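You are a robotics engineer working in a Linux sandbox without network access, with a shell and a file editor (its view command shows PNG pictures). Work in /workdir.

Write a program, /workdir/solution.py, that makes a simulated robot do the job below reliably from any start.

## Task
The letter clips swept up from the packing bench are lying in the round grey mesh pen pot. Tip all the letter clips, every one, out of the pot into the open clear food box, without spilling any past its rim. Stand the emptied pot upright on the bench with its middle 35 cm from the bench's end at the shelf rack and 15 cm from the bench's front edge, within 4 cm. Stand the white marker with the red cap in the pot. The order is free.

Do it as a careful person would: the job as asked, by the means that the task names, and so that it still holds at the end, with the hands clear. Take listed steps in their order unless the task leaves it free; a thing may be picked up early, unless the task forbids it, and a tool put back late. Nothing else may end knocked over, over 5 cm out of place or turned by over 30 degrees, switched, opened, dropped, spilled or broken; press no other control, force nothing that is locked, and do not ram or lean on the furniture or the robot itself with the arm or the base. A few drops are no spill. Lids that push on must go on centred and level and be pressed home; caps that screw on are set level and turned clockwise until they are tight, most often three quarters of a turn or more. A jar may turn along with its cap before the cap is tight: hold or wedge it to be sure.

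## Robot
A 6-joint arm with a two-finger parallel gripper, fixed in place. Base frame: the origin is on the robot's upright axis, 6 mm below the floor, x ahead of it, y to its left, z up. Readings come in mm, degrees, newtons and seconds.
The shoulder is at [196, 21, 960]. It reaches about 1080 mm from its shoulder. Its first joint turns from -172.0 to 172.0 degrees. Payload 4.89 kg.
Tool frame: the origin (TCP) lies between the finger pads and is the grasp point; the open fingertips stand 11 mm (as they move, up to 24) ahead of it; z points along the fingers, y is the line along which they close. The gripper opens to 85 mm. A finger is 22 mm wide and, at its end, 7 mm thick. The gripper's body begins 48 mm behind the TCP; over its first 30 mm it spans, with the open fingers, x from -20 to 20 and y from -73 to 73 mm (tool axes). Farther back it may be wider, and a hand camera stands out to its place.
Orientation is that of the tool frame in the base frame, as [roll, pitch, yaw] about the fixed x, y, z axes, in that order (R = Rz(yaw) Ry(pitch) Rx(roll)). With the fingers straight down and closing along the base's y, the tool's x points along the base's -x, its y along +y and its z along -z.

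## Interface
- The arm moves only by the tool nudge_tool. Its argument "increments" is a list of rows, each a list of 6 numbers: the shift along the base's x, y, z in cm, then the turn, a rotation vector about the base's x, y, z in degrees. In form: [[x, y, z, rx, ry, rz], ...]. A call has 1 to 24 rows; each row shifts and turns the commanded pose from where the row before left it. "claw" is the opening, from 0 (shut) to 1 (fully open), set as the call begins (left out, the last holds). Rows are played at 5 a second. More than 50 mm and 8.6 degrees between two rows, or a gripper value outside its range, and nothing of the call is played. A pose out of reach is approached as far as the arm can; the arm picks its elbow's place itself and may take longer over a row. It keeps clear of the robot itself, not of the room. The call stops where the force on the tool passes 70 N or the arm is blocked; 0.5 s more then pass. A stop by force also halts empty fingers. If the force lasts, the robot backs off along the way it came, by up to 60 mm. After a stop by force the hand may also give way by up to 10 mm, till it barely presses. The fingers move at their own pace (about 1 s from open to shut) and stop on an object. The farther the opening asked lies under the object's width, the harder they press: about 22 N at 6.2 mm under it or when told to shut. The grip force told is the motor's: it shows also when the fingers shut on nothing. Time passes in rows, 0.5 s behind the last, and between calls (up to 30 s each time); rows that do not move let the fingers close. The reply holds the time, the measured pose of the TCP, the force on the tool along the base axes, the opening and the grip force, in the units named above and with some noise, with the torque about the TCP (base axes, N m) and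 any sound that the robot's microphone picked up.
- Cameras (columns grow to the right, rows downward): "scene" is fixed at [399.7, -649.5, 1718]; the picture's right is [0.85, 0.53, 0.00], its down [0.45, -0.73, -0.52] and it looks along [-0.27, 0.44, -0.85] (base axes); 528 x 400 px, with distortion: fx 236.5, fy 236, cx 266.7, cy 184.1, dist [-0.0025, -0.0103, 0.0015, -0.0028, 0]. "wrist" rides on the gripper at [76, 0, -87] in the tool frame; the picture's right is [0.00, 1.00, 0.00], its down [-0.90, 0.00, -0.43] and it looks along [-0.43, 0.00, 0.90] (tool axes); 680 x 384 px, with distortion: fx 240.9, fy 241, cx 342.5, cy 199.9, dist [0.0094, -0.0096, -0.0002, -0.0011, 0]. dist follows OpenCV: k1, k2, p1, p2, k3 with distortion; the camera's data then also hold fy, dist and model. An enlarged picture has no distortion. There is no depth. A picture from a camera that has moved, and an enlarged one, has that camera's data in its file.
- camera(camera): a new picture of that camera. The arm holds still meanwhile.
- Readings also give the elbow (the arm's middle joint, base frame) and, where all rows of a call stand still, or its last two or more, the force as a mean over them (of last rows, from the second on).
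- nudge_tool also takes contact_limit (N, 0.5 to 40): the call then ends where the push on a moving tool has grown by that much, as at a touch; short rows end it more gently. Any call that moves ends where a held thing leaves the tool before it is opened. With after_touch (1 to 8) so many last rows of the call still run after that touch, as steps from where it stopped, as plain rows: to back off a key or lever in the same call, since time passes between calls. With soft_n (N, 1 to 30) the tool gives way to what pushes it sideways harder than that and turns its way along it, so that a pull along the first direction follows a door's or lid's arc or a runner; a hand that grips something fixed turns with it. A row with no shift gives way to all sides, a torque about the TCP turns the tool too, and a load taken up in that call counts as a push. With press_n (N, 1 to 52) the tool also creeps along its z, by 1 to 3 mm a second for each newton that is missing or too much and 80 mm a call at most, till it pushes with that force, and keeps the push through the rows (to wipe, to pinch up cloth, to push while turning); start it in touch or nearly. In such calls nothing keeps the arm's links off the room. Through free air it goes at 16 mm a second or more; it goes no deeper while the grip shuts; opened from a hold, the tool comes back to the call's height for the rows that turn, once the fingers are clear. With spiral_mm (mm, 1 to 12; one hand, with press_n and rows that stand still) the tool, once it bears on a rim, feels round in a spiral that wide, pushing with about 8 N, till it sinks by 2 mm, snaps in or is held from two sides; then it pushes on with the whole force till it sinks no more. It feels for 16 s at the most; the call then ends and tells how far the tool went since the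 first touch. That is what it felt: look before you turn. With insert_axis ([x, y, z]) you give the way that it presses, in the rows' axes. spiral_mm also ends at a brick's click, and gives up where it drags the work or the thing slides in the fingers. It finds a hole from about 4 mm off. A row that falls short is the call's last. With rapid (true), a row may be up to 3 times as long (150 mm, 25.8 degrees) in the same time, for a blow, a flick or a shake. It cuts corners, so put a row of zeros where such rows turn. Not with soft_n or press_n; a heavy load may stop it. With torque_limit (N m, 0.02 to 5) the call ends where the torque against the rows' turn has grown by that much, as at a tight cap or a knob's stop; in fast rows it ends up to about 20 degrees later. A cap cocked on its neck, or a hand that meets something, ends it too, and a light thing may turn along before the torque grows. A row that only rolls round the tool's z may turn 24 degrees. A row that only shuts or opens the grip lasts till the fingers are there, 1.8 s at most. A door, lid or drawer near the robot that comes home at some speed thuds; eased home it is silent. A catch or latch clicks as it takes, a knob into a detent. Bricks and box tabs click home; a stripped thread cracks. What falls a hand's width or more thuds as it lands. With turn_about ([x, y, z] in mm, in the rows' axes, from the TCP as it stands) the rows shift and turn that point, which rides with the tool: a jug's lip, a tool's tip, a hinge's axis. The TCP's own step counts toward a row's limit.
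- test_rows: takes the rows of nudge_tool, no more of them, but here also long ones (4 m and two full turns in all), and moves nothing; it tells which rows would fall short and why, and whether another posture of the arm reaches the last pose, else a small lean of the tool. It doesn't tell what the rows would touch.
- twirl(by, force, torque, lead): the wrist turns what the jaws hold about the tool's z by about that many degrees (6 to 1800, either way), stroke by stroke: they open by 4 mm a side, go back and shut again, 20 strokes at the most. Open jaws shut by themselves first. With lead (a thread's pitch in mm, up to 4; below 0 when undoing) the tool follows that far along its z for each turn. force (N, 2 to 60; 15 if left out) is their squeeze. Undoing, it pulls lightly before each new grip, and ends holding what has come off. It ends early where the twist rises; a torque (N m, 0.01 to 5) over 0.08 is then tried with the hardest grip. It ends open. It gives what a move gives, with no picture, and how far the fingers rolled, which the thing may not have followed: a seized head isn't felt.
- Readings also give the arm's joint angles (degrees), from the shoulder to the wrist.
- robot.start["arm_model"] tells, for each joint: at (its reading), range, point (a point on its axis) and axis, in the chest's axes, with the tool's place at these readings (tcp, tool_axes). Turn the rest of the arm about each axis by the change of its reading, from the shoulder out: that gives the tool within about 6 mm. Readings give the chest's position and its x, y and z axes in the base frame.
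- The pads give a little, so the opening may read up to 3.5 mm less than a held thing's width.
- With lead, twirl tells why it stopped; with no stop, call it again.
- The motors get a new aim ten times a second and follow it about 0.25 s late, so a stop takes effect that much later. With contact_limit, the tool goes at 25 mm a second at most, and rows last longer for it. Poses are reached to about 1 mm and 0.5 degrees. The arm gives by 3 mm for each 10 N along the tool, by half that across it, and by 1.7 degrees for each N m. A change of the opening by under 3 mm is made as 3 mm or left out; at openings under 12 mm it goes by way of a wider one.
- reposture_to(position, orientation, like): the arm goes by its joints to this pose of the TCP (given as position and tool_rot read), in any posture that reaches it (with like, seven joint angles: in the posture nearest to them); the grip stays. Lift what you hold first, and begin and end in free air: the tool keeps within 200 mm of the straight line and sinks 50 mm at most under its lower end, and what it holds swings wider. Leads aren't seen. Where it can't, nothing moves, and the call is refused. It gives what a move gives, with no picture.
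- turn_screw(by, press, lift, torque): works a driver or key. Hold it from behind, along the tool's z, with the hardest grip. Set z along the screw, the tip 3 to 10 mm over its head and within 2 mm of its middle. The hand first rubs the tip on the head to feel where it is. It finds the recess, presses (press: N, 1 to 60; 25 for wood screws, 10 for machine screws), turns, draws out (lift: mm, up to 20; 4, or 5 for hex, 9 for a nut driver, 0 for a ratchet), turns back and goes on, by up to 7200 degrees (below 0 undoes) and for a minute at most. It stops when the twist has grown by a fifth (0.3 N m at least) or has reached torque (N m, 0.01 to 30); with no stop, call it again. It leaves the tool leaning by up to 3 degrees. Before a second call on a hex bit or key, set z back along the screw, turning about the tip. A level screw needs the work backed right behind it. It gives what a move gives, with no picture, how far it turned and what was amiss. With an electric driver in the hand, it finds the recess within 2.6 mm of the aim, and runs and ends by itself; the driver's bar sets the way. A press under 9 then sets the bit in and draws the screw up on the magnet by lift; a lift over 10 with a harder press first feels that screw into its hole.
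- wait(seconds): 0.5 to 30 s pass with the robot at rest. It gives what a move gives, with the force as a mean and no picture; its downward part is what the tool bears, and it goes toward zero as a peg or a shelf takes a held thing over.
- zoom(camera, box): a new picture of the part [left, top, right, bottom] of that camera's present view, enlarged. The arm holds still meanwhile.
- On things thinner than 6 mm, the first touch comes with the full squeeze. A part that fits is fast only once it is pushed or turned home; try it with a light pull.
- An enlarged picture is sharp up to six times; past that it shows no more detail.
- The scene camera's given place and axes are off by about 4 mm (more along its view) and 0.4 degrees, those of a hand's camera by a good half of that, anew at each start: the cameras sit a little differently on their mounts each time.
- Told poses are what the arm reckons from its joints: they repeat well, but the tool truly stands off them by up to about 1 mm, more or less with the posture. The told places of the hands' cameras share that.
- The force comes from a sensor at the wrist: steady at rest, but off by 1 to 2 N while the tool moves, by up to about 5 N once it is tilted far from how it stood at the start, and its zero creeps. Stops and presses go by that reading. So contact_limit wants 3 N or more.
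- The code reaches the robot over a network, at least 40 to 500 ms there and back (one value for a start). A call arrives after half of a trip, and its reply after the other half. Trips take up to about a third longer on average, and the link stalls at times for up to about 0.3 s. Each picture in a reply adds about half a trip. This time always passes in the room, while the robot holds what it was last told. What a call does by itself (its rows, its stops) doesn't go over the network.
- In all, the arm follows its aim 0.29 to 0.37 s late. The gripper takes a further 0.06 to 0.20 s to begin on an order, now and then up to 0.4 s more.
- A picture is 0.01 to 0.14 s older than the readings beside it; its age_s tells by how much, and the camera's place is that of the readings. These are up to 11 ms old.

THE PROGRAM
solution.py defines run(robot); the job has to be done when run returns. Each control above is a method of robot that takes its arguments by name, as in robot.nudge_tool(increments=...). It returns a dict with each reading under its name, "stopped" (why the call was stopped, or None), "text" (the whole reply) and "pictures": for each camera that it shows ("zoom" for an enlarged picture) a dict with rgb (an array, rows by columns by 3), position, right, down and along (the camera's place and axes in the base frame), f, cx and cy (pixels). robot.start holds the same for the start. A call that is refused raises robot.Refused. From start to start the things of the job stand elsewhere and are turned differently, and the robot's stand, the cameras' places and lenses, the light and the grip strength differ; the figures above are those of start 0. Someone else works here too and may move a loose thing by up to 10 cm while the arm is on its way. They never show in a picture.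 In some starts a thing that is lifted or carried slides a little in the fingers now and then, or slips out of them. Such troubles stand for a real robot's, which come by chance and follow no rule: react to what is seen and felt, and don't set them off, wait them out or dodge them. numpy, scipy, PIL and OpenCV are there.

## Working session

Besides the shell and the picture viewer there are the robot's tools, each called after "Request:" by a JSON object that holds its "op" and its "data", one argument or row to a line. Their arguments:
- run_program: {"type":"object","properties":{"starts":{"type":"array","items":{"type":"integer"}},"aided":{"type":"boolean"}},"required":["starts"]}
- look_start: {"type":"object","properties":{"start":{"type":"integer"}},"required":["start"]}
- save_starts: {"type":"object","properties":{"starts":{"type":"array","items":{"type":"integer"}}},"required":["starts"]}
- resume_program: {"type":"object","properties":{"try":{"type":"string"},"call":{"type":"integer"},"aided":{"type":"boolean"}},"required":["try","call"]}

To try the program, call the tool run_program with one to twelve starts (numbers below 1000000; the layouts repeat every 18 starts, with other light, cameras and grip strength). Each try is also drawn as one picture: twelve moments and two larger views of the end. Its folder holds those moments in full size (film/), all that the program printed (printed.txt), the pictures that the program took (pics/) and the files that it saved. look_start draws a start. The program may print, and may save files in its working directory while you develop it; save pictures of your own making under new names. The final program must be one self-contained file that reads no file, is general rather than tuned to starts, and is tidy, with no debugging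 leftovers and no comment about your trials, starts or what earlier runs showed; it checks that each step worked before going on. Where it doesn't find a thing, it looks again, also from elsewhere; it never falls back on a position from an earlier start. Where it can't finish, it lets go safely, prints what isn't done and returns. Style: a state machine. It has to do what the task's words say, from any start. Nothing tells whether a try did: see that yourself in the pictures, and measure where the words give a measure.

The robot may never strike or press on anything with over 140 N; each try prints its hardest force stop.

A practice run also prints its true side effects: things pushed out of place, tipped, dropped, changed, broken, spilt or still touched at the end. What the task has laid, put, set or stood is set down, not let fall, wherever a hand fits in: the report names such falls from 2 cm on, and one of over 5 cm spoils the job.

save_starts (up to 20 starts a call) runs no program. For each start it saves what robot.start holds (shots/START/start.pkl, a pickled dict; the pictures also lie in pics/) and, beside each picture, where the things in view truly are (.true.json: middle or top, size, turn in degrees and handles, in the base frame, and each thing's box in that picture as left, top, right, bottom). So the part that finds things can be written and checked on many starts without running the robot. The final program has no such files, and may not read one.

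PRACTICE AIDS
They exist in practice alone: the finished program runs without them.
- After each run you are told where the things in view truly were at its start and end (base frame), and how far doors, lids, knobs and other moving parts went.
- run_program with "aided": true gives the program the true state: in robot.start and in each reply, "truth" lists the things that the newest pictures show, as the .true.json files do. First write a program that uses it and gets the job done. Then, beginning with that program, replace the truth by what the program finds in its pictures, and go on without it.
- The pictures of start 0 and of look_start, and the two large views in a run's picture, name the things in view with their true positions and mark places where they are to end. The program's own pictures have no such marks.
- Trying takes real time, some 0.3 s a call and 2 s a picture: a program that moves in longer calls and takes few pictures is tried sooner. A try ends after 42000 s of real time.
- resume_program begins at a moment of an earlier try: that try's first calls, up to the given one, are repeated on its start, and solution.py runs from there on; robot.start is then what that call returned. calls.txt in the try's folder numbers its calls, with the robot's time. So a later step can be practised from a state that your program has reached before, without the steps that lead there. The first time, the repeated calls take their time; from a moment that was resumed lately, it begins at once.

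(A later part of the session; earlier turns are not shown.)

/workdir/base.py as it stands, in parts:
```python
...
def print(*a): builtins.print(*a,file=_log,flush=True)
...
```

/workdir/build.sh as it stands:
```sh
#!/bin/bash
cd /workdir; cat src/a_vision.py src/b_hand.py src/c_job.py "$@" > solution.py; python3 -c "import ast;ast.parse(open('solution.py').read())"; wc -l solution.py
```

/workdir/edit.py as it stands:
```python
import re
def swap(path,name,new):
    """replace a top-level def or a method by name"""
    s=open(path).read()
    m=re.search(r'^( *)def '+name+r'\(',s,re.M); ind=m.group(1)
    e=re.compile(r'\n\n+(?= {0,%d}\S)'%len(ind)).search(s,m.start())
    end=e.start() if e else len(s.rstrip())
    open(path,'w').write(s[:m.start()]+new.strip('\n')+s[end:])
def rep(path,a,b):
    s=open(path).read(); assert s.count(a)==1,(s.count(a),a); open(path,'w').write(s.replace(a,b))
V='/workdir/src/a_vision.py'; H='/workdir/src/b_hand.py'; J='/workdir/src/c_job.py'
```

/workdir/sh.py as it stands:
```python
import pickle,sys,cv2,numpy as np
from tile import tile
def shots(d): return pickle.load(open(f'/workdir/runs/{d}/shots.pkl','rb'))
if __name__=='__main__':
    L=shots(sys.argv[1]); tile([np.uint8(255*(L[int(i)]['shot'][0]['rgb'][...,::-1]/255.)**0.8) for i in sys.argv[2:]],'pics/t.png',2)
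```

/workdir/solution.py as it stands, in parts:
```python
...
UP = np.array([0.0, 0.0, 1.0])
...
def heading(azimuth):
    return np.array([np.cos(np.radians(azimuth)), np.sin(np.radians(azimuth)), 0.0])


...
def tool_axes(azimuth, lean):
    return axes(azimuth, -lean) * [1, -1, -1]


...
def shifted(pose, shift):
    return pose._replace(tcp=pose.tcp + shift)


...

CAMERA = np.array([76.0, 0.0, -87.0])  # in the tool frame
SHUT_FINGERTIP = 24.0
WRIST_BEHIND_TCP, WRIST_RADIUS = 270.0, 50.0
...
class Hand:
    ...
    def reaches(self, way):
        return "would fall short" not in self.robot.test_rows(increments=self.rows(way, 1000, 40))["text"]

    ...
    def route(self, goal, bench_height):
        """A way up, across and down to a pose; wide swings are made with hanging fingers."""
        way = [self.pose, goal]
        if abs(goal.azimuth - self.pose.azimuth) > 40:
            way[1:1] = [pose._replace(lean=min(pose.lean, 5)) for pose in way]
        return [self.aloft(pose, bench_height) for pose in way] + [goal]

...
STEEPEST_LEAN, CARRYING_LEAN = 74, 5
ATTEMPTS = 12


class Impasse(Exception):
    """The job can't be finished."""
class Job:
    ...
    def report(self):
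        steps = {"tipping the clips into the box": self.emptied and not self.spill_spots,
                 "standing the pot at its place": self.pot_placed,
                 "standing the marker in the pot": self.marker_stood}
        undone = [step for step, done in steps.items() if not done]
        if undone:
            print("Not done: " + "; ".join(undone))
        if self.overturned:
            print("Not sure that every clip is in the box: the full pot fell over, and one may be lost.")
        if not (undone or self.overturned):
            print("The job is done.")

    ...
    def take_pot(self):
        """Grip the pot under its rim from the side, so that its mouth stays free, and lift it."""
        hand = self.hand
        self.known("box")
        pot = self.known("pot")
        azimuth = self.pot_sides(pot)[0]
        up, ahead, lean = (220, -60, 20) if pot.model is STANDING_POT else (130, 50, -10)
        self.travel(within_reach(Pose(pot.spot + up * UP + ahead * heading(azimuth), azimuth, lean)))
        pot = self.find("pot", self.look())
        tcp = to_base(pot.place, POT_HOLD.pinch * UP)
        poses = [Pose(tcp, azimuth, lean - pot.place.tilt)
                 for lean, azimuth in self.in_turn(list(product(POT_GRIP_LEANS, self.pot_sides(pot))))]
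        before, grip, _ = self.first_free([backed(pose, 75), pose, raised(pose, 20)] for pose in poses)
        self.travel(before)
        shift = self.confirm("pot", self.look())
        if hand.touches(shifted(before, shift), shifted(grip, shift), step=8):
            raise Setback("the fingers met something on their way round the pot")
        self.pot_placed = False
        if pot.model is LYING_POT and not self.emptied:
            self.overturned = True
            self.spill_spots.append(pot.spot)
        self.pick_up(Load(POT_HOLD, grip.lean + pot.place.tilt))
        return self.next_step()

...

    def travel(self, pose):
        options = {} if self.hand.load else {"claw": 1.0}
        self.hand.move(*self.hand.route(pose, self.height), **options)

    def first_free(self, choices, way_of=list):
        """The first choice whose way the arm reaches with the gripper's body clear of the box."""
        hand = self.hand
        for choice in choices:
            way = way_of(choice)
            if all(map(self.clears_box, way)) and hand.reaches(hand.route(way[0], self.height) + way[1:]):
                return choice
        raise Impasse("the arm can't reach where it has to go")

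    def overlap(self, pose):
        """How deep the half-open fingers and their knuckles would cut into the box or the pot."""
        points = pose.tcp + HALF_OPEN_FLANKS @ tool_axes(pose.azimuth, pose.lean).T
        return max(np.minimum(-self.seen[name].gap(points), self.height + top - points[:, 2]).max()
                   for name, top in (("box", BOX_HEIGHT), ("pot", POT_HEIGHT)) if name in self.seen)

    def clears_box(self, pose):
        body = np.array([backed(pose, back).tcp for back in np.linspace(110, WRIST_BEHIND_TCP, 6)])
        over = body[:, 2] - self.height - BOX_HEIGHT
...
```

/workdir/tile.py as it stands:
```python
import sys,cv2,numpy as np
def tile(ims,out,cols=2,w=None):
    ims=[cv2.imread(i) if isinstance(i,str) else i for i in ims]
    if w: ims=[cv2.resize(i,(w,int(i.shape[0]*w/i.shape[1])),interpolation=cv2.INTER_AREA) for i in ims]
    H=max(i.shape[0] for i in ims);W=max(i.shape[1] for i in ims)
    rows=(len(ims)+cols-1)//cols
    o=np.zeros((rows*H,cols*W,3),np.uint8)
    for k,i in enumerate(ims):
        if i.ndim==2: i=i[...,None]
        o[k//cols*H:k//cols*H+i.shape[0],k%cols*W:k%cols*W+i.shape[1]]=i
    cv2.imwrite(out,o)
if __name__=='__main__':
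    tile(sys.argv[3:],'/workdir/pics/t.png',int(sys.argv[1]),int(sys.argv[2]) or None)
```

View /workdir/pics/t.png

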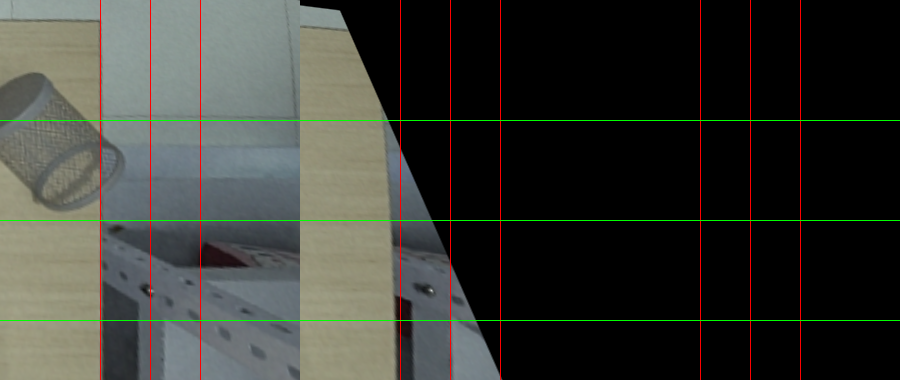

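```bash
cd /workdir && cp solution.py solution_047.py && cat > e.py <<'EOF'
from edit import *
rep(H,'''CAMERA = np.array([76.0, 0.0, -87.0])  # in the tool frame
''','''CAMERA, CAMERA_RADIUS = np.array([76.0, 0.0, -87.0]), 30.0  # in the tool frame
''')
rep(J,'''ATTEMPTS = 12
''','''ROOM_PAST_END = 50  # between the bench and the shelf rack
ATTEMPTS = 12
''')
rep(J,'''    def travel(self, pose):
        options''','''    def travel(self, pose):
        if self.bench:
            pose = shifted(pose, self.overhang(pose) * heading(self.bench.azimuth - 90))
        options''')
swap(J,'first_free','''
    def first_free(self, choices, way_of=list):
        """The first choice whose way the arm reaches with the gripper clear of the box and the rack."""
        hand = self.hand
        for choice in choices:
            way = way_of(choice)
            clear = all(map(self.clears_box, way)) and not any(map(self.overhang, way))
            if clear and hand.reaches(hand.route(way[0], self.height) + way[1:]):
                return choice
        raise Impasse("the arm can't reach where it has to go")

    def overhang(self, pose):
        """How much too far the camera or the wrist would stand out past the bench's end."""
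        parts = np.array([CAMERA, -WRIST_BEHIND_TCP * UP]) @ tool_axes(pose.azimuth, pose.lean).T
        past_end = (pose.tcp + parts - self.bench.foot) @ heading(self.bench.azimuth + 90)
        return max(0, *(past_end + [CAMERA_RADIUS, WRIST_RADIUS] - ROOM_PAST_END))
''')
rep(J,'''self.emptied and not self.spill_spots,
''','''self.emptied,
                 "seeing that no clip is spilt": self.emptied and not self.spill_spots,
''')
EOF
python3 e.py && ./build.sh src/dev_tail.py && awk 'length>110' src/[abc]_*.py
```

```text
1123 solution.py
```

Request:
{"op": "resume_program", "data": {
  "try": "047_start117",
  "call": 105
}}

```text
start 117: the program ran to its end; ended at 428 s after 44 calls; force stops 0; side effects: pen pot tipped; picture: runs/048_start117/film.png
truly, at the start (base frame, mm): pen pot middle [613.0, -249.0, 956.0], turned 12.0 degrees; food box middle [625.0, -81.0, 937.0], turned 140.0 degrees; letter clip middle [613.0, -247.0, 916.0], turned 12.0 degrees; letter clip middle [613.0, -247.0, 929.0], turned 12.0 degrees; letter clip middle [613.0, -247.0, 942.0], turned 12.0 degrees; packing bench top [900.0, -194.0, 907.0], turned -83.0 degrees; marker pen middle [836.0, 81.0, 916.0], turned 7.0 degrees; clip tail middle [614.0, -251.0, 947.0], turned to -0.0 degrees (shut 0.0, open 22.0)
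truly, at the end (base frame, mm): pen pot middle [564.0, 558.0, 946.0], turned 143.0 degrees; food box middle [624.0, -80.0, 937.0], turned 140.0 degrees; letter clip middle [636.0, -75.0, 924.0], turned -45.0 degrees; letter clip middle [606.0, -56.0, 918.0], turned -58.0 degrees; letter clip middle [577.0, -67.0, 928.0], turned -149.0 degrees; packing bench top [900.0, -194.0, 907.0], turned -83.0 degrees; lid middle [861.0, -481.0, 1022.0], turned -83.0 degrees; taped box of rice middle [841.0, -332.0, 932.0], turned -80.0 degrees; takeaway cup middle [859.0, -481.0, 963.0], turned -83.0 degrees; kitchen scale tare button middle [810.0, -169.0, 926.0], slid to -0.0 (shut 0.0, open 2.0); water bottle middle [873.0, -590.0, 1013.0], turned -83.0 degrees; taped box of noodles middle [970.0, -316.0, 932.0], turned -87.0 degrees
truly, parts that move: clip tail turns from 0 (shut) to 22 (open) degrees: -0 at the start, -0 to -0 on the way, -0 at the end; top drawer slides from 0 (shut) to 475 (open) mm: 0 at the start, 0 to 0 on the way, 0 at the end; second drawer slides from 0 (shut) to 475 (open) mm: 0 at the start, 0 to 0 on the way, 0 at the end; kitchen scale tare button slides from 0 (shut) to 2 (open) mm: -0 at the start, -0 to -0 on the way, -0 at the end; spray bottle trigger turns from 0 (shut) to 20 (open) degrees: -0 at the start, -0 to -0 on the way, -0 at the end; clip tail turns from 0 (shut) to 22 (open) degrees: -0 at the start, -0 to -0 on the way, -0 at the end; clip tail turns from 0 (shut) to 22 (open) degrees: -0 at the start, -0 to -0 on the way, -0 at the end; clip tail turns from 0 (shut) to 22 (open) degrees: -0 at the start, -0 to -0 on the way, -0 at the end
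Setback in take_pot: the pot slipped out of the fingers
Setback in take_pot: the pot is not where it was
Giving up: the pot is nowhere to be seen on the bench
Not done: tipping the clips into the box; seeing that no clip is spilt; standing the pot at its place; standing the marker in the pot
Not sure that every clip is in the box: the full pot fell over, and one may be lost.
goal [587.3 222.2 906.7]
```

```bash
cd /workdir && awk '/== take_pot/{c++} c>=1' runs/048_start117/log.txt | grep -v standing | cut -c1-130 | head -34; python3 sh.py 048_start117 6 7 && python3 tile.py 1 1000 pics/t.png
```

```text
== take_pot
  t336.9 [ 548.   519.9 1106. ] 53 -10 w 84.8 F [0.1, -0.3, 1.0]  
  t338.3 [ 547.3  520.5 1036.7] 53 -10 w 84.8 F [1.1, 0.5, 1.4]  
   pic 4
     match lying_pot 0.57 [518.7 483.8 906.7] az51
  t342.1 [ 541.8  512.5 1021.5] 51 -5 w 84.8 F [0.1, 0.2, 1.3]  
   pic 5
     match lying_pot 0.66 [518.3 482.2 906.7] az52
   confirm pot . -> [ 0. -2.  0.]
  t347.6 [537.9 505.  946.2] 51 -5 w 84.8 F [-0.2, 0.2, 1.3]  
  t350.0 [538.  504.9 946.4] 51 -5 w 79.6 F [-0.9, 0.1, 1.8]  
  t352.2 [537.7 504.6 968.7] 51 -5 w 76.0 F [0.4, 0.8, 4.2]  
  t354.1 [ 538.1  504.4 1047.4] 51 5 w 74.4 F [-0.1, -0.6, -0.1] stopped in row 3: the held thing left the tool; the commanded pos
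== recover
== take_pot
  t359.4 [ 549.3  522.8 1037. ] 51 -10 w 84.8 F [0.2, 0.7, 1.1]  
   pic 6
     match lying_pot 0.34 [563.9 560.4 906.7] az53
== recover
== take_pot
  t369.2 [ 560.7  199.5 1326.7] 180 -0 w 84.8 F [0.3, 0.5, 0.2]  
   pic 7
     match lying_pot 0.23 [ 922.8 -618.8  906.7] az263
  t376.7 [ 621.2  149.9 1207.9] 120 10 w 84.8 F [-0.5, 0.4, 0.7]  
   pic 8
     match lying_pot 0.19 [617.5  -2.3 906.7] az74
  t384.0 [ 479.    60.4 1208.4] 180 10 w 84.8 F [0.6, 0.3, 0.8]  
   pic 9
     match lying_pot 0.16 [549.6 -11.  906.7] az146
  t390.9 [ 600.5  -80.6 1327.4] 180 0 w 84.8 F [0.0, 0.3, 0.1]  
   pic 10
     match lying_pot 0.31 [ 918.3 -563.6  906.7] az271
  t399.2 [ 720.3  -80.7 1208.4] 90 10 w 84.8 F [-0.4, -0.1, 0.5]  
   pic 11
```

View /workdir/pics/t.png

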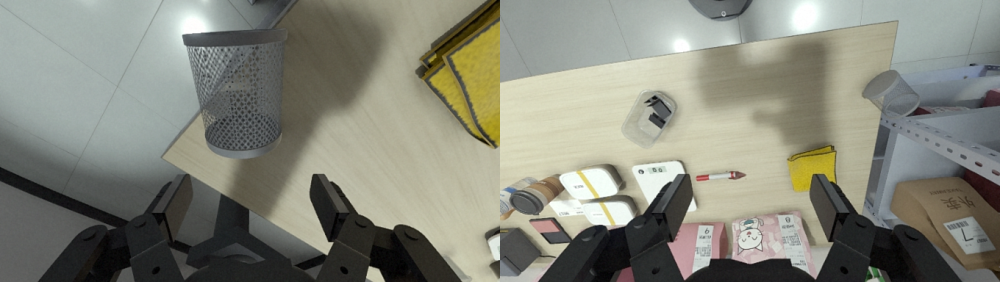

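```bash
cd /workdir && cat > src/dev_force.py <<'EOF'

def run(robot):
    print(robot.start['grip_width'], robot.start['finger_force'])
    for c in (None, 0.8, 0.0):
        r = robot.nudge_tool(increments=[[0.0] * 6] * 6, **({} if c is None else {'claw': c}))
        print(c, r['grip_width'], r['finger_force'], r['contact_force'])
EOF
./build.sh src/dev_force.py
```

```text
1075 solution.py
```

Request:
{"op": "resume_program", "data": {
  "try": "047_start117",
  "call": 52
}}

```text
start 117: the program ran to its end; ended at 140 s after 3 calls; force stops 0; side effects: pen pot is still touched; picture: runs/049_start117/film.png
truly, at the start (base frame, mm): pen pot middle [613.0, -249.0, 956.0], turned 12.0 degrees; food box middle [625.0, -81.0, 937.0], turned 140.0 degrees; letter clip middle [613.0, -247.0, 916.0], turned 12.0 degrees; letter clip middle [613.0, -247.0, 929.0], turned 12.0 degrees; letter clip middle [613.0, -247.0, 942.0], turned 12.0 degrees; packing bench top [900.0, -194.0, 907.0], turned -83.0 degrees; marker pen middle [836.0, 81.0, 916.0], turned 7.0 degrees; clip tail middle [614.0, -251.0, 947.0], turned to -0.0 degrees (shut 0.0, open 22.0)
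truly, at the end (base frame, mm): pen pot middle [529.0, 135.0, 956.0], turned 55.0 degrees; food box middle [624.0, -80.0, 937.0], turned 140.0 degrees; letter clip middle [636.0, -75.0, 924.0], turned -45.0 degrees; letter clip middle [606.0, -56.0, 918.0], turned -58.0 degrees; letter clip middle [577.0, -67.0, 928.0], turned -149.0 degrees; packing bench top [900.0, -194.0, 907.0], turned -83.0 degrees; marker pen middle [836.0, 81.0, 916.0], turned 7.0 degrees; top drawer middle [684.0, 223.0, 777.0], slid to 0.0 (shut 0.0, open 475.0); marker cap middle [843.0, 30.0, 916.0], turned 7.0 degrees; cleaning cloth middle [807.0, 399.0, 919.0], its own corners [[721.0, 456.0, 910.0], [719.0, 442.0, 915.0], [711.0, 442.0, 921.0], [729.0, 458.0, 927.0]], 28% lying open; second drawer middle [684.0, 223.0, 633.0], slid to 0.0 (shut 0.0, open 475.0); kitchen scale tare button middle [810.0, -169.0, 926.0], slid to -0.0 (shut 0.0, open 2.0); kitchen scale middle [889.0, -104.0, 916.0], turned -83.0 degrees
truly, parts that move: clip tail turns from 0 (shut) to 22 (open) degrees: -0 at the start, -0 to -0 on the way, -0 at the end; top drawer slides from 0 (shut) to 475 (open) mm: 0 at the start, 0 to 0 on the way, 0 at the end; second drawer slides from 0 (shut) to 475 (open) mm: 0 at the start, 0 to 0 on the way, 0 at the end; kitchen scale tare button slides from 0 (shut) to 2 (open) mm: -0 at the start, -0 to -0 on the way, -0 at the end
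79.6 22.7
None 79.6 23.2 [-1.7, -1.3, -0.4]
0.8 79.6 23.1 [-1.5, -2.0, -0.2]
0.0 79.6 23.7 [-1.0, -1.6, 0.1]
```

```bash
cd /workdir && ./build.sh && grep -n -i "start\|trial\|debug\|open(\|pickle" solution.py; awk 'length>110' solution.py; md5sum solution.py
```

```text
1069 solution.py
497:        self.note(robot.start)
d5456a89a62829abf13f67b176669557  solution.py
```

Request:
{"op": "run_program", "data": {
  "starts": [124,125,126,127,128,129,130,131,132,133,134,135]
}}

```text
start 124: the program ran to its end; ended at 157 s after 72 calls; force stops 0; side effects: none; picture: runs/050_start124/film.png
truly, at the start (base frame, mm): pen pot middle [612.0, -334.0, 964.0], turned 4.0 degrees; food box middle [692.0, -25.0, 946.0], turned 64.0 degrees; letter clip middle [612.0, -332.0, 925.0], turned 4.0 degrees; letter clip middle [612.0, -332.0, 938.0], turned 4.0 degrees; letter clip middle [612.0, -332.0, 951.0], turned 4.0 degrees; packing bench top [841.0, -339.0, 916.0], turned -95.0 degrees; marker pen middle [834.0, -57.0, 924.0], turned -5.0 degrees
truly, at the end (base frame, mm): pen pot middle [620.0, 130.0, 964.0], turned -31.0 degrees; food box middle [692.0, -27.0, 946.0], turned 63.0 degrees; letter clip middle [703.0, -4.0, 927.0], turned 46.0 degrees; letter clip middle [677.0, -41.0, 925.0], turned -59.0 degrees; letter clip middle [668.0, -73.0, 941.0], turned -157.0 degrees; packing bench top [841.0, -339.0, 916.0], turned -95.0 degrees; marker pen middle [618.0, 130.0, 979.0], turned 71.0 degrees; marker cap middle [619.0, 131.0, 1031.0], turned 71.0 degrees; clip tail middle [673.0, -43.0, 931.0], turned to -0.0 degrees (shut 0.0, open 22.0); clip tail middle [666.0, -69.0, 937.0], turned to -0.0 degrees (shut 0.0, open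 22.0); cleaning cloth middle [869.0, 260.0, 928.0], its own corners [[796.0, 333.0, 918.0], [792.0, 320.0, 924.0], [785.0, 322.0, 930.0], [805.0, 333.0, 936.0]], 28% lying open; top drawer middle [714.0, 112.0, 785.0], slid to 0.0 (shut 0.0, open 475.0)
truly, parts that move: clip tail turns from 0 (shut) to 22 (open) degrees: -0 at the start, -0 to -0 on the way, -0 at the end; kitchen scale tare button slides from 0 (shut) to 2 (open) mm: -0 at the start, -0 to -0 on the way, -0 at the end; top drawer slides from 0 (shut) to 475 (open) mm: 0 at the start, 0 to 0 on the way, 0 at the end; second drawer slides from 0 (shut) to 475 (open) mm: 0 at the start, 0 to 0 on the way, 0 at the end; spray bottle trigger turns from 0 (shut) to 20 (open) degrees: -0 at the start, -0 to -0 on the way, -0 at the end; clip tail turns from 0 (shut) to 22 (open) degrees: -0 at the start, -0 to -0 on the way, -0 at the end; clip tail turns from 0 (shut) to 22 (open) degrees: -0 at the start, -0 to -0 on the way, -0 at the end; clip tail turns from 0 (shut) to 22 (open) degrees: -0 at the start, -0 to -0 on the way, -0 at the end
The job is done.

start 125: the program ran to its end; ended at 160 s after 72 calls; force stops 0; side effects: none; picture: runs/050_start125/film.png
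truly, at the start (base frame, mm): pen pot middle [565.0, -412.0, 963.0], turned 0.0 degrees; food box middle [526.0, -163.0, 944.0], turned 179.0 degrees; letter clip middle [565.0, -410.0, 924.0], turned 0.0 degrees; letter clip middle [565.0, -410.0, 936.0], turned 0.0 degrees; letter clip middle [565.0, -410.0, 949.0], turned 0.0 degrees; packing bench top [846.0, -447.0, 914.0], turned -96.0 degrees; marker pen middle [847.0, -165.0, 923.0], turned -6.0 degrees
truly, at the end (base frame, mm): pen pot middle [640.0, 33.0, 963.0], turned 41.0 degrees; food box middle [524.0, -162.0, 944.0], turned 179.0 degrees; letter clip middle [560.0, -164.0, 938.0], turned 71.0 degrees; letter clip middle [549.0, -162.0, 925.0], turned -85.0 degrees; letter clip middle [488.0, -162.0, 925.0], turned 118.0 degrees; packing bench top [846.0, -447.0, 914.0], turned -96.0 degrees; marker pen middle [639.0, 35.0, 977.0], turned 63.0 degrees; marker cap middle [640.0, 36.0, 1029.0], turned 63.0 degrees; clip tail middle [557.0, -163.0, 932.0], turned to -0.0 degrees (shut 0.0, open 22.0); clip tail middle [553.0, -162.0, 920.0], turned to -0.0 degrees (shut 0.0, open 22.0); clip tail middle [484.0, -164.0, 920.0], turned to -0.0 degrees (shut 0.0, open 22.0); cleaning cloth middle [892.0, 151.0, 926.0], its own corners [[821.0, 227.0, 917.0], [816.0, 213.0, 923.0], [809.0, 216.0, 928.0], [830.0, 227.0, 934.0]], 28% lying open; top drawer middle [732.0, 8.0, 784.0], slid to 0.0 (shut 0.0, open 475.0)
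truly, parts that move: clip tail turns from 0 (shut) to 22 (open) degrees: -0 at the start, -0 to -0 on the way, -0 at the end; kitchen scale tare button slides from 0 (shut) to 2 (open) mm: -0 at the start, -0 to -0 on the way, -0 at the end; top drawer slides from 0 (shut) to 475 (open) mm: 0 at the start, 0 to 0 on the way, 0 at the end; second drawer slides from 0 (shut) to 475 (open) mm: 0 at the start, 0 to 0 on the way, 0 at the end; clip tail turns from 0 (shut) to 22 (open) degrees: -0 at the start, -0 to -0 on the way, -0 at the end; clip tail turns from 0 (shut) to 22 (open) degrees: -0 at the start, -0 to -0 on the way, -0 at the end; clip tail turns from 0 (shut) to 22 (open) degrees: -0 at the start, -0 to -0 on the way, -0 at the end
The job is done.

start 126: the program ran to its end; ended at 191 s after 87 calls; force stops 0; side effects: none; picture: runs/050_start126/film.png
truly, at the start (base frame, mm): pen pot middle [529.0, -483.0, 949.0], turned 94.0 degrees; food box middle [630.0, -1.0, 930.0], turned -27.0 degrees; letter clip middle [527.0, -483.0, 910.0], turned 94.0 degrees; letter clip middle [527.0, -483.0, 923.0], turned 94.0 degrees; letter clip middle [527.0, -483.0, 935.0], turned 94.0 degrees; packing bench top [845.0, -325.0, 900.0], turned -93.0 degrees; marker pen middle [828.0, -43.0, 909.0], turned -3.0 degrees; clip tail middle [531.0, -483.0, 941.0], turned to -0.0 degrees (shut 0.0, open 22.0)
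truly, at the end (base frame, mm): pen pot middle [606.0, 137.0, 949.0], turned 152.0 degrees; food box middle [629.0, -1.0, 930.0], turned -27.0 degrees; letter clip middle [615.0, 19.0, 922.0], turned -25.0 degrees; letter clip middle [628.0, -9.0, 911.0], turned -112.0 degrees; letter clip middle [574.0, 9.0, 926.0], turned -87.0 degrees; packing bench top [845.0, -325.0, 900.0], turned -93.0 degrees; marker pen middle [601.0, 139.0, 964.0], turned 75.0 degrees; marker cap middle [602.0, 140.0, 1016.0], turned 75.0 degrees; clip tail middle [579.0, 9.0, 930.0], turned to -0.0 degrees (shut 0.0, open 22.0); clip tail middle [616.0, 20.0, 915.0], turned to -0.0 degrees (shut 0.0, open 22.0); cleaning cloth middle [852.0, 275.0, 912.0], its own corners [[777.0, 346.0, 903.0], [773.0, 332.0, 909.0], [766.0, 334.0, 914.0], [786.0, 346.0, 921.0]], 28% lying open; top drawer middle [702.0, 122.0, 770.0], slid to 0.0 (shut 0.0, open 475.0)
truly, parts that move: clip tail turns from 0 (shut) to 22 (open) degrees: -0 at the start, -0 to -0 on the way, -0 at the end; top drawer slides from 0 (shut) to 475 (open) mm: 0 at the start, 0 to 0 on the way, 0 at the end; second drawer slides from 0 (shut) to 475 (open) mm: 0 at the start, 0 to 0 on the way, 0 at the end; kitchen scale tare button slides from 0 (shut) to 2 (open) mm: -0 at the start, -0 to -0 on the way, -0 at the end; clip tail turns from 0 (shut) to 22 (open) degrees: -0 at the start, -0 to -0 on the way, -0 at the end; clip tail turns from 0 (shut) to 22 (open) degrees: -0 at the start, -0 to -0 on the way, -0 at the end; clip tail turns from 0 (shut) to 22 (open) degrees: -0 at the start, -0 to -0 on the way, -0 at the end
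Setback in take_marker: the marker slipped out of the fingers
The job is done.

start 127: the program ran to its end; ended at 152 s after 71 calls; force stops 0; side effects: none; picture: runs/050_start127/film.png
truly, at the start (base frame, mm): pen pot middle [694.0, -364.0, 963.0], turned 90.0 degrees; food box middle [699.0, -177.0, 944.0], turned -64.0 degrees; letter clip middle [692.0, -364.0, 924.0], turned 90.0 degrees; letter clip middle [692.0, -364.0, 936.0], turned 90.0 degrees; letter clip middle [692.0, -364.0, 949.0], turned 90.0 degrees; packing bench top [906.0, -334.0, 914.0], turned -92.0 degrees; marker pen middle [884.0, -53.0, 923.0], turned -2.0 degrees
truly, at the end (base frame, mm): pen pot middle [657.0, 121.0, 963.0], turned 127.0 degrees; food box middle [700.0, -176.0, 944.0], turned -64.0 degrees; letter clip middle [721.0, -197.0, 957.0], turned -168.0 degrees; letter clip middle [705.0, -182.0, 925.0], turned -172.0 degrees; letter clip middle [678.0, -144.0, 924.0], turned -159.0 degrees; packing bench top [906.0, -334.0, 914.0], turned -92.0 degrees; marker pen middle [656.0, 122.0, 977.0], turned 68.0 degrees; marker cap middle [656.0, 123.0, 1029.0], turned 68.0 degrees; clip tail middle [676.0, -140.0, 930.0], turned to -0.0 degrees (shut 0.0, open 22.0); cleaning cloth middle [902.0, 266.0, 926.0], its own corners [[825.0, 336.0, 917.0], [821.0, 321.0, 923.0], [814.0, 323.0, 928.0], [834.0, 336.0, 935.0]], 28% lying open; clip tail middle [724.0, -202.0, 960.0], turned to -0.0 degrees (shut 0.0, open 22.0); clip tail middle [706.0, -186.0, 920.0], turned to -0.0 degrees (shut 0.0, open 22.0); top drawer middle [754.0, 110.0, 784.0], slid to 0.0 (shut 0.0, open 475.0)
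truly, parts that move: clip tail turns from 0 (shut) to 22 (open) degrees: -0 at the start, -0 to -0 on the way, -0 at the end; top drawer slides from 0 (shut) to 475 (open) mm: 0 at the start, 0 to 0 on the way, 0 at the end; second drawer slides from 0 (shut) to 475 (open) mm: 0 at the start, 0 to 0 on the way, 0 at the end; kitchen scale tare button slides from 0 (shut) to 2 (open) mm: -0 at the start, -0 to -0 on the way, -0 at the end; clip tail turns from 0 (shut) to 22 (open) degrees: -0 at the start, -0 to -0 on the way, -0 at the end; clip tail turns from 0 (shut) to 22 (open) degrees: -0 at the start, -0 to -0 on the way, -0 at the end; clip tail turns from 0 (shut) to 22 (open) degrees: -0 at the start, -0 to -0 on the way, -0 at the end
The job is done.

start 128: the program ran to its end; ended at 172 s after 71 calls; force stops 0; side effects: none; picture: runs/050_start128/film.png
truly, at the start (base frame, mm): pen pot middle [666.0, -471.0, 953.0], turned 95.0 degrees; food box middle [654.0, -95.0, 934.0], turned -14.0 degrees; letter clip middle [664.0, -472.0, 939.0], turned 95.0 degrees; packing bench top [874.0, -355.0, 904.0], turned -91.0 degrees; marker pen middle [849.0, -74.0, 913.0], turned -1.0 degrees
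truly, at the end (base frame, mm): pen pot middle [625.0, 97.0, 953.0], turned 143.0 degrees; food box middle [652.0, -95.0, 934.0], turned -14.0 degrees; letter clip middle [663.0, -100.0, 926.0], turned -18.0 degrees; letter clip middle [653.0, -102.0, 915.0], turned -113.0 degrees; letter clip middle [609.0, -84.0, 913.0], turned -101.0 degrees; packing bench top [874.0, -355.0, 904.0], turned -91.0 degrees; marker pen middle [627.0, 96.0, 967.0], turned 68.0 degrees; marker cap middle [627.0, 97.0, 1019.0], turned 68.0 degrees; clip tail middle [606.0, -83.0, 919.0], turned to -0.0 degrees (shut 0.0, open 22.0); clip tail middle [662.0, -104.0, 932.0], turned to -0.0 degrees (shut 0.0, open 22.0); clip tail middle [657.0, -103.0, 909.0], turned to -0.0 degrees (shut 0.0, open 22.0); cleaning cloth middle [865.0, 245.0, 916.0], its own corners [[788.0, 314.0, 907.0], [784.0, 299.0, 912.0], [777.0, 301.0, 918.0], [797.0, 314.0, 924.0]], 28% lying open; top drawer middle [719.0, 88.0, 774.0], slid to 0.0 (shut 0.0, open 475.0)
truly, parts that move: clip tail turns from 0 (shut) to 22 (open) degrees: -0 at the start, -0 to -0 on the way, -0 at the end; top drawer slides from 0 (shut) to 475 (open) mm: 0 at the start, 0 to 0 on the way, 0 at the end; second drawer slides from 0 (shut) to 475 (open) mm: 0 at the start, 0 to 0 on the way, 0 at the end; kitchen scale tare button slides from 0 (shut) to 2 (open) mm: -0 at the start, -0 to -0 on the way, -0 at the end; clip tail turns from 0 (shut) to 22 (open) degrees: -0 at the start, -0 to -0 on the way, -0 at the end; clip tail turns from 0 (shut) to 22 (open) degrees: -0 at the start, -0 to -0 on the way, -0 at the end; clip tail turns from 0 (shut) to 22 (open) degrees: -0 at the start, -0 to -0 on the way, -0 at the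 end
The job is done.

start 129: the program ran to its end; ended at 180 s after 73 calls; force stops 0; side effects: none; picture: runs/050_start129/film.png
truly, at the start (base frame, mm): pen pot middle [454.0, -351.0, 957.0], turned -179.0 degrees; food box middle [703.0, -64.0, 938.0], turned -88.0 degrees; letter clip middle [454.0, -353.0, 917.0], turned -179.0 degrees; letter clip middle [454.0, -353.0, 943.0], turned -179.0 degrees; packing bench top [818.0, -373.0, 908.0], turned -97.0 degrees; marker pen middle [822.0, -91.0, 917.0], turned -7.0 degrees
truly, at the end (base frame, mm): pen pot middle [614.0, 103.0, 957.0], turned 159.0 degrees; food box middle [703.0, -64.0, 938.0], turned -88.0 degrees; letter clip middle [691.0, -53.0, 930.0], turned -160.0 degrees; letter clip middle [696.0, -100.0, 930.0], turned 32.0 degrees; letter clip middle [704.0, -111.0, 919.0], turned -90.0 degrees; packing bench top [818.0, -373.0, 908.0], turned -97.0 degrees; marker pen middle [611.0, 103.0, 971.0], turned 71.0 degrees; marker cap middle [612.0, 105.0, 1023.0], turned 71.0 degrees; clip tail middle [698.0, -103.0, 936.0], turned to -0.0 degrees (shut 0.0, open 22.0); clip tail middle [708.0, -111.0, 913.0], turned to -0.0 degrees (shut 0.0, open 22.0); cleaning cloth middle [870.0, 225.0, 920.0], its own corners [[800.0, 301.0, 911.0], [795.0, 288.0, 916.0], [788.0, 290.0, 922.0], [809.0, 301.0, 928.0]], 28% lying open; top drawer middle [709.0, 84.0, 778.0], slid to 0.0 (shut 0.0, open 475.0)
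truly, parts that move: clip tail turns from 0 (shut) to 22 (open) degrees: -0 at the start, -0 to -0 on the way, -0 at the end; clip tail turns from 0 (shut) to 22 (open) degrees: -0 at the start, -0 to -0 on the way, -0 at the end; clip tail turns from 0 (shut) to 22 (open) degrees: -0 at the start, -0 to -0 on the way, -0 at the end; kitchen scale tare button slides from 0 (shut) to 2 (open) mm: -0 at the start, -0 to -0 on the way, -0 at the end; clip tail turns from 0 (shut) to 22 (open) degrees: -0 at the start, -0 to -0 on the way, -0 at the end; top drawer slides from 0 (shut) to 475 (open) mm: 0 at the start, 0 to 0 on the way, 0 at the end; second drawer slides from 0 (shut) to 475 (open) mm: 0 at the start, 0 to 0 on the way, 0 at the end; clip tail turns from 0 (shut) to 22 (open) degrees: -0 at the start, -0 to -0 on the way, -0 at the end
The job is done.

start 130: the program ran to its end; ended at 160 s after 72 calls; force stops 0; side effects: none; picture: runs/050_start130/film.png
truly, at the start (base frame, mm): pen pot middle [586.0, -431.0, 954.0], turned -43.0 degrees; food box middle [669.0, -205.0, 935.0], turned -5.0 degrees; letter clip middle [587.0, -430.0, 915.0], turned -43.0 degrees; letter clip middle [587.0, -430.0, 927.0], turned -43.0 degrees; letter clip middle [587.0, -430.0, 940.0], turned -43.0 degrees; packing bench top [869.0, -413.0, 905.0], turned -95.0 degrees; marker pen middle [862.0, -131.0, 914.0], turned -5.0 degrees
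truly, at the end (base frame, mm): pen pot middle [644.0, 55.0, 954.0], turned -3.0 degrees; food box middle [669.0, -205.0, 935.0], turned -5.0 degrees; letter clip middle [710.0, -205.0, 922.0], turned 85.0 degrees; letter clip middle [662.0, -202.0, 924.0], turned 125.0 degrees; letter clip middle [624.0, -203.0, 915.0], turned 98.0 degrees; packing bench top [869.0, -413.0, 905.0], turned -95.0 degrees; marker pen middle [645.0, 56.0, 968.0], turned 64.0 degrees; marker cap middle [645.0, 57.0, 1020.0], turned 64.0 degrees; clip tail middle [628.0, -202.0, 920.0], turned to -0.0 degrees (shut 0.0, open 22.0); clip tail middle [657.0, -205.0, 920.0], turned to -0.0 degrees (shut 0.0, open 22.0); clip tail middle [705.0, -204.0, 918.0], turned to -0.0 degrees (shut 0.0, open 22.0); cleaning cloth middle [897.0, 187.0, 917.0], its own corners [[824.0, 260.0, 908.0], [820.0, 246.0, 914.0], [812.0, 248.0, 919.0], [833.0, 260.0, 925.0]], 28% lying open; top drawer middle [742.0, 39.0, 775.0], slid to 0.0 (shut 0.0, open 475.0)
truly, parts that move: clip tail turns from 0 (shut) to 22 (open) degrees: -0 at the start, -0 to -0 on the way, -0 at the end; top drawer slides from 0 (shut) to 475 (open) mm: 0 at the start, 0 to 0 on the way, 0 at the end; second drawer slides from 0 (shut) to 475 (open) mm: 0 at the start, 0 to 0 on the way, 0 at the end; kitchen scale tare button slides from 0 (shut) to 2 (open) mm: -0 at the start, -0 to -0 on the way, -0 at the end; clip tail turns from 0 (shut) to 22 (open) degrees: -0 at the start, -0 to -0 on the way, -0 at the end; clip tail turns from 0 (shut) to 22 (open) degrees: -0 at the start, -0 to -0 on the way, -0 at the end; clip tail turns from 0 (shut) to 22 (open) degrees: -0 at the start, -0 to -0 on the way, -0 at the end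; clip tail turns from 0 (shut) to 22 (open) degrees: -0 at the start, -0 to -0 on the way, -0 at the end
The job is done.

start 131: the program ran to its end; ended at 151 s after 72 calls; force stops 0; side effects: none; picture: runs/050_start131/film.png
truly, at the start (base frame, mm): pen pot middle [550.0, -119.0, 955.0], turned 108.0 degrees; food box middle [731.0, -28.0, 937.0], turned 3.0 degrees; letter clip middle [548.0, -120.0, 916.0], turned 108.0 degrees; letter clip middle [548.0, -120.0, 929.0], turned 108.0 degrees; letter clip middle [548.0, -120.0, 942.0], turned 108.0 degrees; packing bench top [898.0, -314.0, 907.0], turned -91.0 degrees; marker pen middle [874.0, -33.0, 915.0], turned -1.0 degrees
truly, at the end (base frame, mm): pen pot middle [648.0, 140.0, 955.0], turned 132.0 degrees; food box middle [729.0, -27.0, 937.0], turned 3.0 degrees; letter clip middle [759.0, -21.0, 918.0], turned -90.0 degrees; letter clip middle [710.0, -10.0, 926.0], turned -89.0 degrees; letter clip middle [683.0, -30.0, 916.0], turned -93.0 degrees; packing bench top [898.0, -314.0, 907.0], turned -91.0 degrees; marker pen middle [646.0, 141.0, 970.0], turned 72.0 degrees; marker cap middle [646.0, 142.0, 1022.0], turned 72.0 degrees; clip tail middle [706.0, -7.0, 930.0], turned to -0.0 degrees (shut 0.0, open 22.0); clip tail middle [679.0, -29.0, 922.0], turned to -0.0 degrees (shut 0.0, open 22.0); cleaning cloth middle [890.0, 286.0, 919.0], its own corners [[812.0, 355.0, 909.0], [809.0, 341.0, 915.0], [801.0, 342.0, 921.0], [821.0, 355.0, 927.0]], 28% lying open; top drawer middle [743.0, 129.0, 776.0], slid to 0.0 (shut 0.0, open 475.0)
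truly, parts that move: clip tail turns from 0 (shut) to 22 (open) degrees: -0 at the start, -0 to -0 on the way, -0 at the end; top drawer slides from 0 (shut) to 475 (open) mm: 0 at the start, 0 to 0 on the way, 0 at the end; second drawer slides from 0 (shut) to 475 (open) mm: 0 at the start, 0 to 0 on the way, 0 at the end; clip tail turns from 0 (shut) to 22 (open) degrees: -0 at the start, -0 to -0 on the way, -0 at the end; clip tail turns from 0 (shut) to 22 (open) degrees: -0 at the start, -0 to -0 on the way, -0 at the end; clip tail turns from 0 (shut) to 22 (open) degrees: -0 at the start, -0 to -0 on the way, -0 at the end; kitchen scale tare button slides from 0 (shut) to 2 (open) mm: -0 at the start, -0 to -0 on the way, -0 at the end; clip tail turns from 0 (shut) to 22 (open) degrees: -0 at the start, -0 to -0 on the way, -0 at the end
The job is done.

start 132: the program ran to its end; ended at 179 s after 73 calls; force stops 0; side effects: none; picture: runs/050_start132/film.png
truly, at the start (base frame, mm): pen pot middle [554.0, -349.0, 954.0], turned 143.0 degrees; food box middle [696.0, -159.0, 935.0], turned 99.0 degrees; letter clip middle [553.0, -351.0, 915.0], turned 143.0 degrees; letter clip middle [553.0, -351.0, 928.0], turned 143.0 degrees; letter clip middle [553.0, -351.0, 941.0], turned 143.0 degrees; packing bench top [923.0, -386.0, 905.0], turned -93.0 degrees; marker pen middle [907.0, -104.0, 914.0], turned -3.0 degrees
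truly, at the end (base frame, mm): pen pot middle [683.0, 77.0, 954.0], turned 109.0 degrees; food box middle [696.0, -160.0, 935.0], turned 99.0 degrees; letter clip middle [717.0, -159.0, 944.0], turned 111.0 degrees; letter clip middle [699.0, -138.0, 916.0], turned 15.0 degrees; letter clip middle [706.0, -180.0, 916.0], turned -63.0 degrees; packing bench top [923.0, -386.0, 905.0], turned -93.0 degrees; marker pen middle [680.0, 81.0, 969.0], turned 68.0 degrees; marker cap middle [680.0, 82.0, 1021.0], turned 68.0 degrees; clip tail middle [714.0, -160.0, 950.0], turned to -0.0 degrees (shut 0.0, open 22.0); clip tail middle [698.0, -134.0, 911.0], turned to -0.0 degrees (shut 0.0, open 22.0); clip tail middle [710.0, -178.0, 911.0], turned to -0.0 degrees (shut 0.0, open 22.0); cleaning cloth middle [934.0, 214.0, 918.0], its own corners [[859.0, 286.0, 908.0], [855.0, 272.0, 914.0], [847.0, 274.0, 920.0], [868.0, 286.0, 926.0]], 28% lying open; top drawer middle [783.0, 62.0, 775.0], slid to 0.0 (shut 0.0, open 475.0)
truly, parts that move: clip tail turns from 0 (shut) to 22 (open) degrees: -0 at the start, -0 to -0 on the way, -0 at the end; top drawer slides from 0 (shut) to 475 (open) mm: 0 at the start, 0 to 0 on the way, 0 at the end; second drawer slides from 0 (shut) to 475 (open) mm: 0 at the start, 0 to 0 on the way, 0 at the end; kitchen scale tare button slides from 0 (shut) to 2 (open) mm: -0 at the start, -0 to -0 on the way, -0 at the end; clip tail turns from 0 (shut) to 22 (open) degrees: -0 at the start, -0 to -0 on the way, -0 at the end; clip tail turns from 0 (shut) to 22 (open) degrees: -0 at the start, -0 to -0 on the way, -0 at the end; clip tail turns from 0 (shut) to 22 (open) degrees: -0 at the start, -0 to -0 on the way, -0 at the end
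The job is done.

start 133: the program ran to its end; ended at 165 s after 72 calls; force stops 0; side effects: none; picture: runs/050_start133/film.png
truly, at the start (base frame, mm): pen pot middle [614.0, -382.0, 957.0], turned 93.0 degrees; food box middle [707.0, -5.0, 939.0], turned 64.0 degrees; letter clip middle [612.0, -382.0, 918.0], turned 93.0 degrees; letter clip middle [612.0, -382.0, 931.0], turned 93.0 degrees; letter clip middle [612.0, -382.0, 944.0], turned 93.0 degrees; packing bench top [868.0, -299.0, 908.0], turned -89.0 degrees; marker pen middle [833.0, -19.0, 917.0], turned 1.0 degrees
truly, at the end (base frame, mm): pen pot middle [598.0, 149.0, 957.0], turned 72.0 degrees; food box middle [707.0, -5.0, 939.0], turned 64.0 degrees; letter clip middle [713.0, 1.0, 927.0], turned -38.0 degrees; letter clip middle [679.0, -26.0, 931.0], turned -25.0 degrees; packing bench top [868.0, -299.0, 908.0], turned -89.0 degrees; marker pen middle [595.0, 150.0, 972.0], turned 70.0 degrees; marker cap middle [595.0, 151.0, 1024.0], turned 70.0 degrees; clip tail middle [677.0, -30.0, 936.0], turned to -0.0 degrees (shut 0.0, open 22.0); clip tail middle [714.0, 3.0, 921.0], turned to -0.0 degrees (shut 0.0, open 22.0); clip tail middle [685.0, -50.0, 923.0], turned to -0.0 degrees (shut 0.0, open 22.0); cleaning cloth middle [837.0, 300.0, 921.0], its own corners [[757.0, 366.0, 911.0], [754.0, 352.0, 917.0], [746.0, 353.0, 923.0], [766.0, 367.0, 929.0]], 28% lying open; top drawer middle [697.0, 138.0, 778.0], slid to 0.0 (shut 0.0, open 475.0)
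truly, parts that move: clip tail turns from 0 (shut) to 22 (open) degrees: -0 at the start, -0 to -0 on the way, -0 at the end; top drawer slides from 0 (shut) to 475 (open) mm: 0 at the start, 0 to 0 on the way, 0 at the end; second drawer slides from 0 (shut) to 475 (open) mm: 0 at the start, 0 to 0 on the way, 0 at the end; kitchen scale tare button slides from 0 (shut) to 2 (open) mm: -0 at the start, -0 to -0 on the way, -0 at the end; clip tail turns from 0 (shut) to 22 (open) degrees: -0 at the start, -0 to -0 on the way, -0 at the end; clip tail turns from 0 (shut) to 22 (open) degrees: -0 at the start, -0 to -0 on the way, -0 at the end; clip tail turns from 0 (shut) to 22 (open) degrees: -0 at the start, -0 to -0 on the way, -0 at the end; clip tail turns from 0 (shut) to 22 (open) degrees: -0 at the start, -0 to -0 on the way, -0 at the end
The job is done.

start 134: the program ran to its end; ended at 232 s after 122 calls; force stops 0; side effects: none; picture: runs/050_start134/film.png
truly, at the start (base frame, mm): pen pot middle [624.0, -158.0, 952.0], turned -110.0 degrees; food box middle [605.0, 55.0, 933.0], turned 170.0 degrees; letter clip middle [626.0, -159.0, 912.0], turned -110.0 degrees; letter clip middle [626.0, -159.0, 925.0], turned -110.0 degrees; letter clip middle [626.0, -158.0, 938.0], turned -110.0 degrees; packing bench top [859.0, -271.0, 903.0], turned -91.0 degrees; marker pen middle [833.0, 10.0, 912.0], turned -1.0 degrees
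truly, at the end (base frame, mm): pen pot middle [601.0, 178.0, 952.0], turned -107.0 degrees; food box middle [604.0, 56.0, 933.0], turned 169.0 degrees; letter clip middle [592.0, 65.0, 920.0], turned -13.0 degrees; letter clip middle [632.0, 56.0, 914.0], turned 133.0 degrees; letter clip middle [560.0, 63.0, 912.0], turned -103.0 degrees; packing bench top [859.0, -271.0, 903.0], turned -91.0 degrees; marker pen middle [596.0, 179.0, 966.0], turned 75.0 degrees; marker cap middle [596.0, 181.0, 1018.0], turned 75.0 degrees; clip tail middle [594.0, 60.0, 925.0], turned to -0.0 degrees (shut 0.0, open 22.0); clip tail middle [556.0, 64.0, 918.0], turned to -0.0 degrees (shut 0.0, open 22.0); clip tail middle [629.0, 54.0, 908.0], turned to -0.0 degrees (shut 0.0, open 22.0); cleaning cloth middle [846.0, 329.0, 915.0], its own corners [[769.0, 398.0, 906.0], [765.0, 383.0, 911.0], [758.0, 385.0, 917.0], [777.0, 398.0, 923.0]], 28% lying open; top drawer middle [701.0, 171.0, 773.0], slid to 0.0 (shut 0.0, open 475.0)
truly, parts that move: clip tail turns from 0 (shut) to 22 (open) degrees: -0 at the start, -0 to -0 on the way, -0 at the end; top drawer slides from 0 (shut) to 475 (open) mm: 0 at the start, 0 to 0 on the way, 0 at the end; second drawer slides from 0 (shut) to 475 (open) mm: 0 at the start, 0 to 0 on the way, 0 at the end; kitchen scale tare button slides from 0 (shut) to 2 (open) mm: -0 at the start, -0 to -0 on the way, -0 at the end; clip tail turns from 0 (shut) to 22 (open) degrees: -0 at the start, -0 to -0 on the way, -0 at the end; clip tail turns from 0 (shut) to 22 (open) degrees: -0 at the start, -0 to -0 on the way, -0 at the end; clip tail turns from 0 (shut) to 22 (open) degrees: -0 at the start, -0 to -0 on the way, -0 at the end; clip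 tail turns from 0 (shut) to 22 (open) degrees: -0 at the start, -0 to -0 on the way, -0 at the end
Setback in take_pot: the pot slipped out of the fingers
Setback in take_marker: the marker slipped out of the fingers
Setback in take_marker: the marker slipped out of the fingers
Setback in take_marker: the marker slipped out of the fingers
The job is done.

start 135: the program ran to its end; ended at 192 s after 97 calls; force stops 0; side effects: none; picture: runs/050_start135/film.png
truly, at the start (base frame, mm): pen pot middle [613.0, -249.0, 956.0], turned 12.0 degrees; food box middle [625.0, -81.0, 937.0], turned 140.0 degrees; letter clip middle [613.0, -247.0, 917.0], turned 12.0 degrees; letter clip middle [613.0, -247.0, 930.0], turned 12.0 degrees; letter clip middle [613.0, -247.0, 942.0], turned 12.0 degrees; packing bench top [900.0, -194.0, 907.0], turned -83.0 degrees; marker pen middle [836.0, 81.0, 916.0], turned 7.0 degrees; clip tail middle [614.0, -251.0, 948.0], turned to -0.0 degrees (shut 0.0, open 22.0)
truly, at the end (base frame, mm): pen pot middle [584.0, 218.0, 956.0], turned 53.0 degrees; food box middle [624.0, -79.0, 937.0], turned 140.0 degrees; letter clip middle [664.0, -105.0, 933.0], turned -65.0 degrees; letter clip middle [618.0, -82.0, 918.0], turned -34.0 degrees; letter clip middle [584.0, -41.0, 928.0], turned 136.0 degrees; packing bench top [900.0, -194.0, 907.0], turned -83.0 degrees; marker pen middle [581.0, 218.0, 971.0], turned 82.0 degrees; marker cap middle [581.0, 219.0, 1023.0], turned 82.0 degrees; clip tail middle [590.0, -42.0, 929.0], turned to -0.0 degrees (shut 0.0, open 22.0); cleaning cloth middle [807.0, 399.0, 919.0], its own corners [[721.0, 456.0, 910.0], [719.0, 442.0, 916.0], [711.0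, 442.0, 922.0], [729.0, 458.0, 928.0]], 28% lying open; clip tail middle [621.0, -79.0, 913.0], turned to -0.0 degrees (shut 0.0, open 22.0); top drawer middle [684.0, 223.0, 777.0], slid to 0.0 (shut 0.0, open 475.0); clip tail middle [659.0, -107.0, 929.0], turned to -0.0 degrees (shut 0.0, open 22.0)
truly, parts that move: clip tail turns from 0 (shut) to 22 (open) degrees: -0 at the start, -0 to -0 on the way, -0 at the end; top drawer slides from 0 (shut) to 475 (open) mm: 0 at the start, 0 to 0 on the way, 0 at the end; second drawer slides from 0 (shut) to 475 (open) mm: 0 at the start, 0 to 0 on the way, 0 at the end; kitchen scale tare button slides from 0 (shut) to 2 (open) mm: -0 at the start, -0 to -0 on the way, -0 at the end; clip tail turns from 0 (shut) to 22 (open) degrees: -0 at the start, -0 to -0 on the way, -0 at the end; clip tail turns from 0 (shut) to 22 (open) degrees: -0 at the start, -0 to -0 on the way, -0 at the end; clip tail turns from 0 (shut) to 22 (open) degrees: -0 at the start, -0 to -0 on the way, -0 at the end
Setback in take_marker: the marker slipped out of the fingers
Setback in take_marker: the marker slipped out of the fingers
The job is done.
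```

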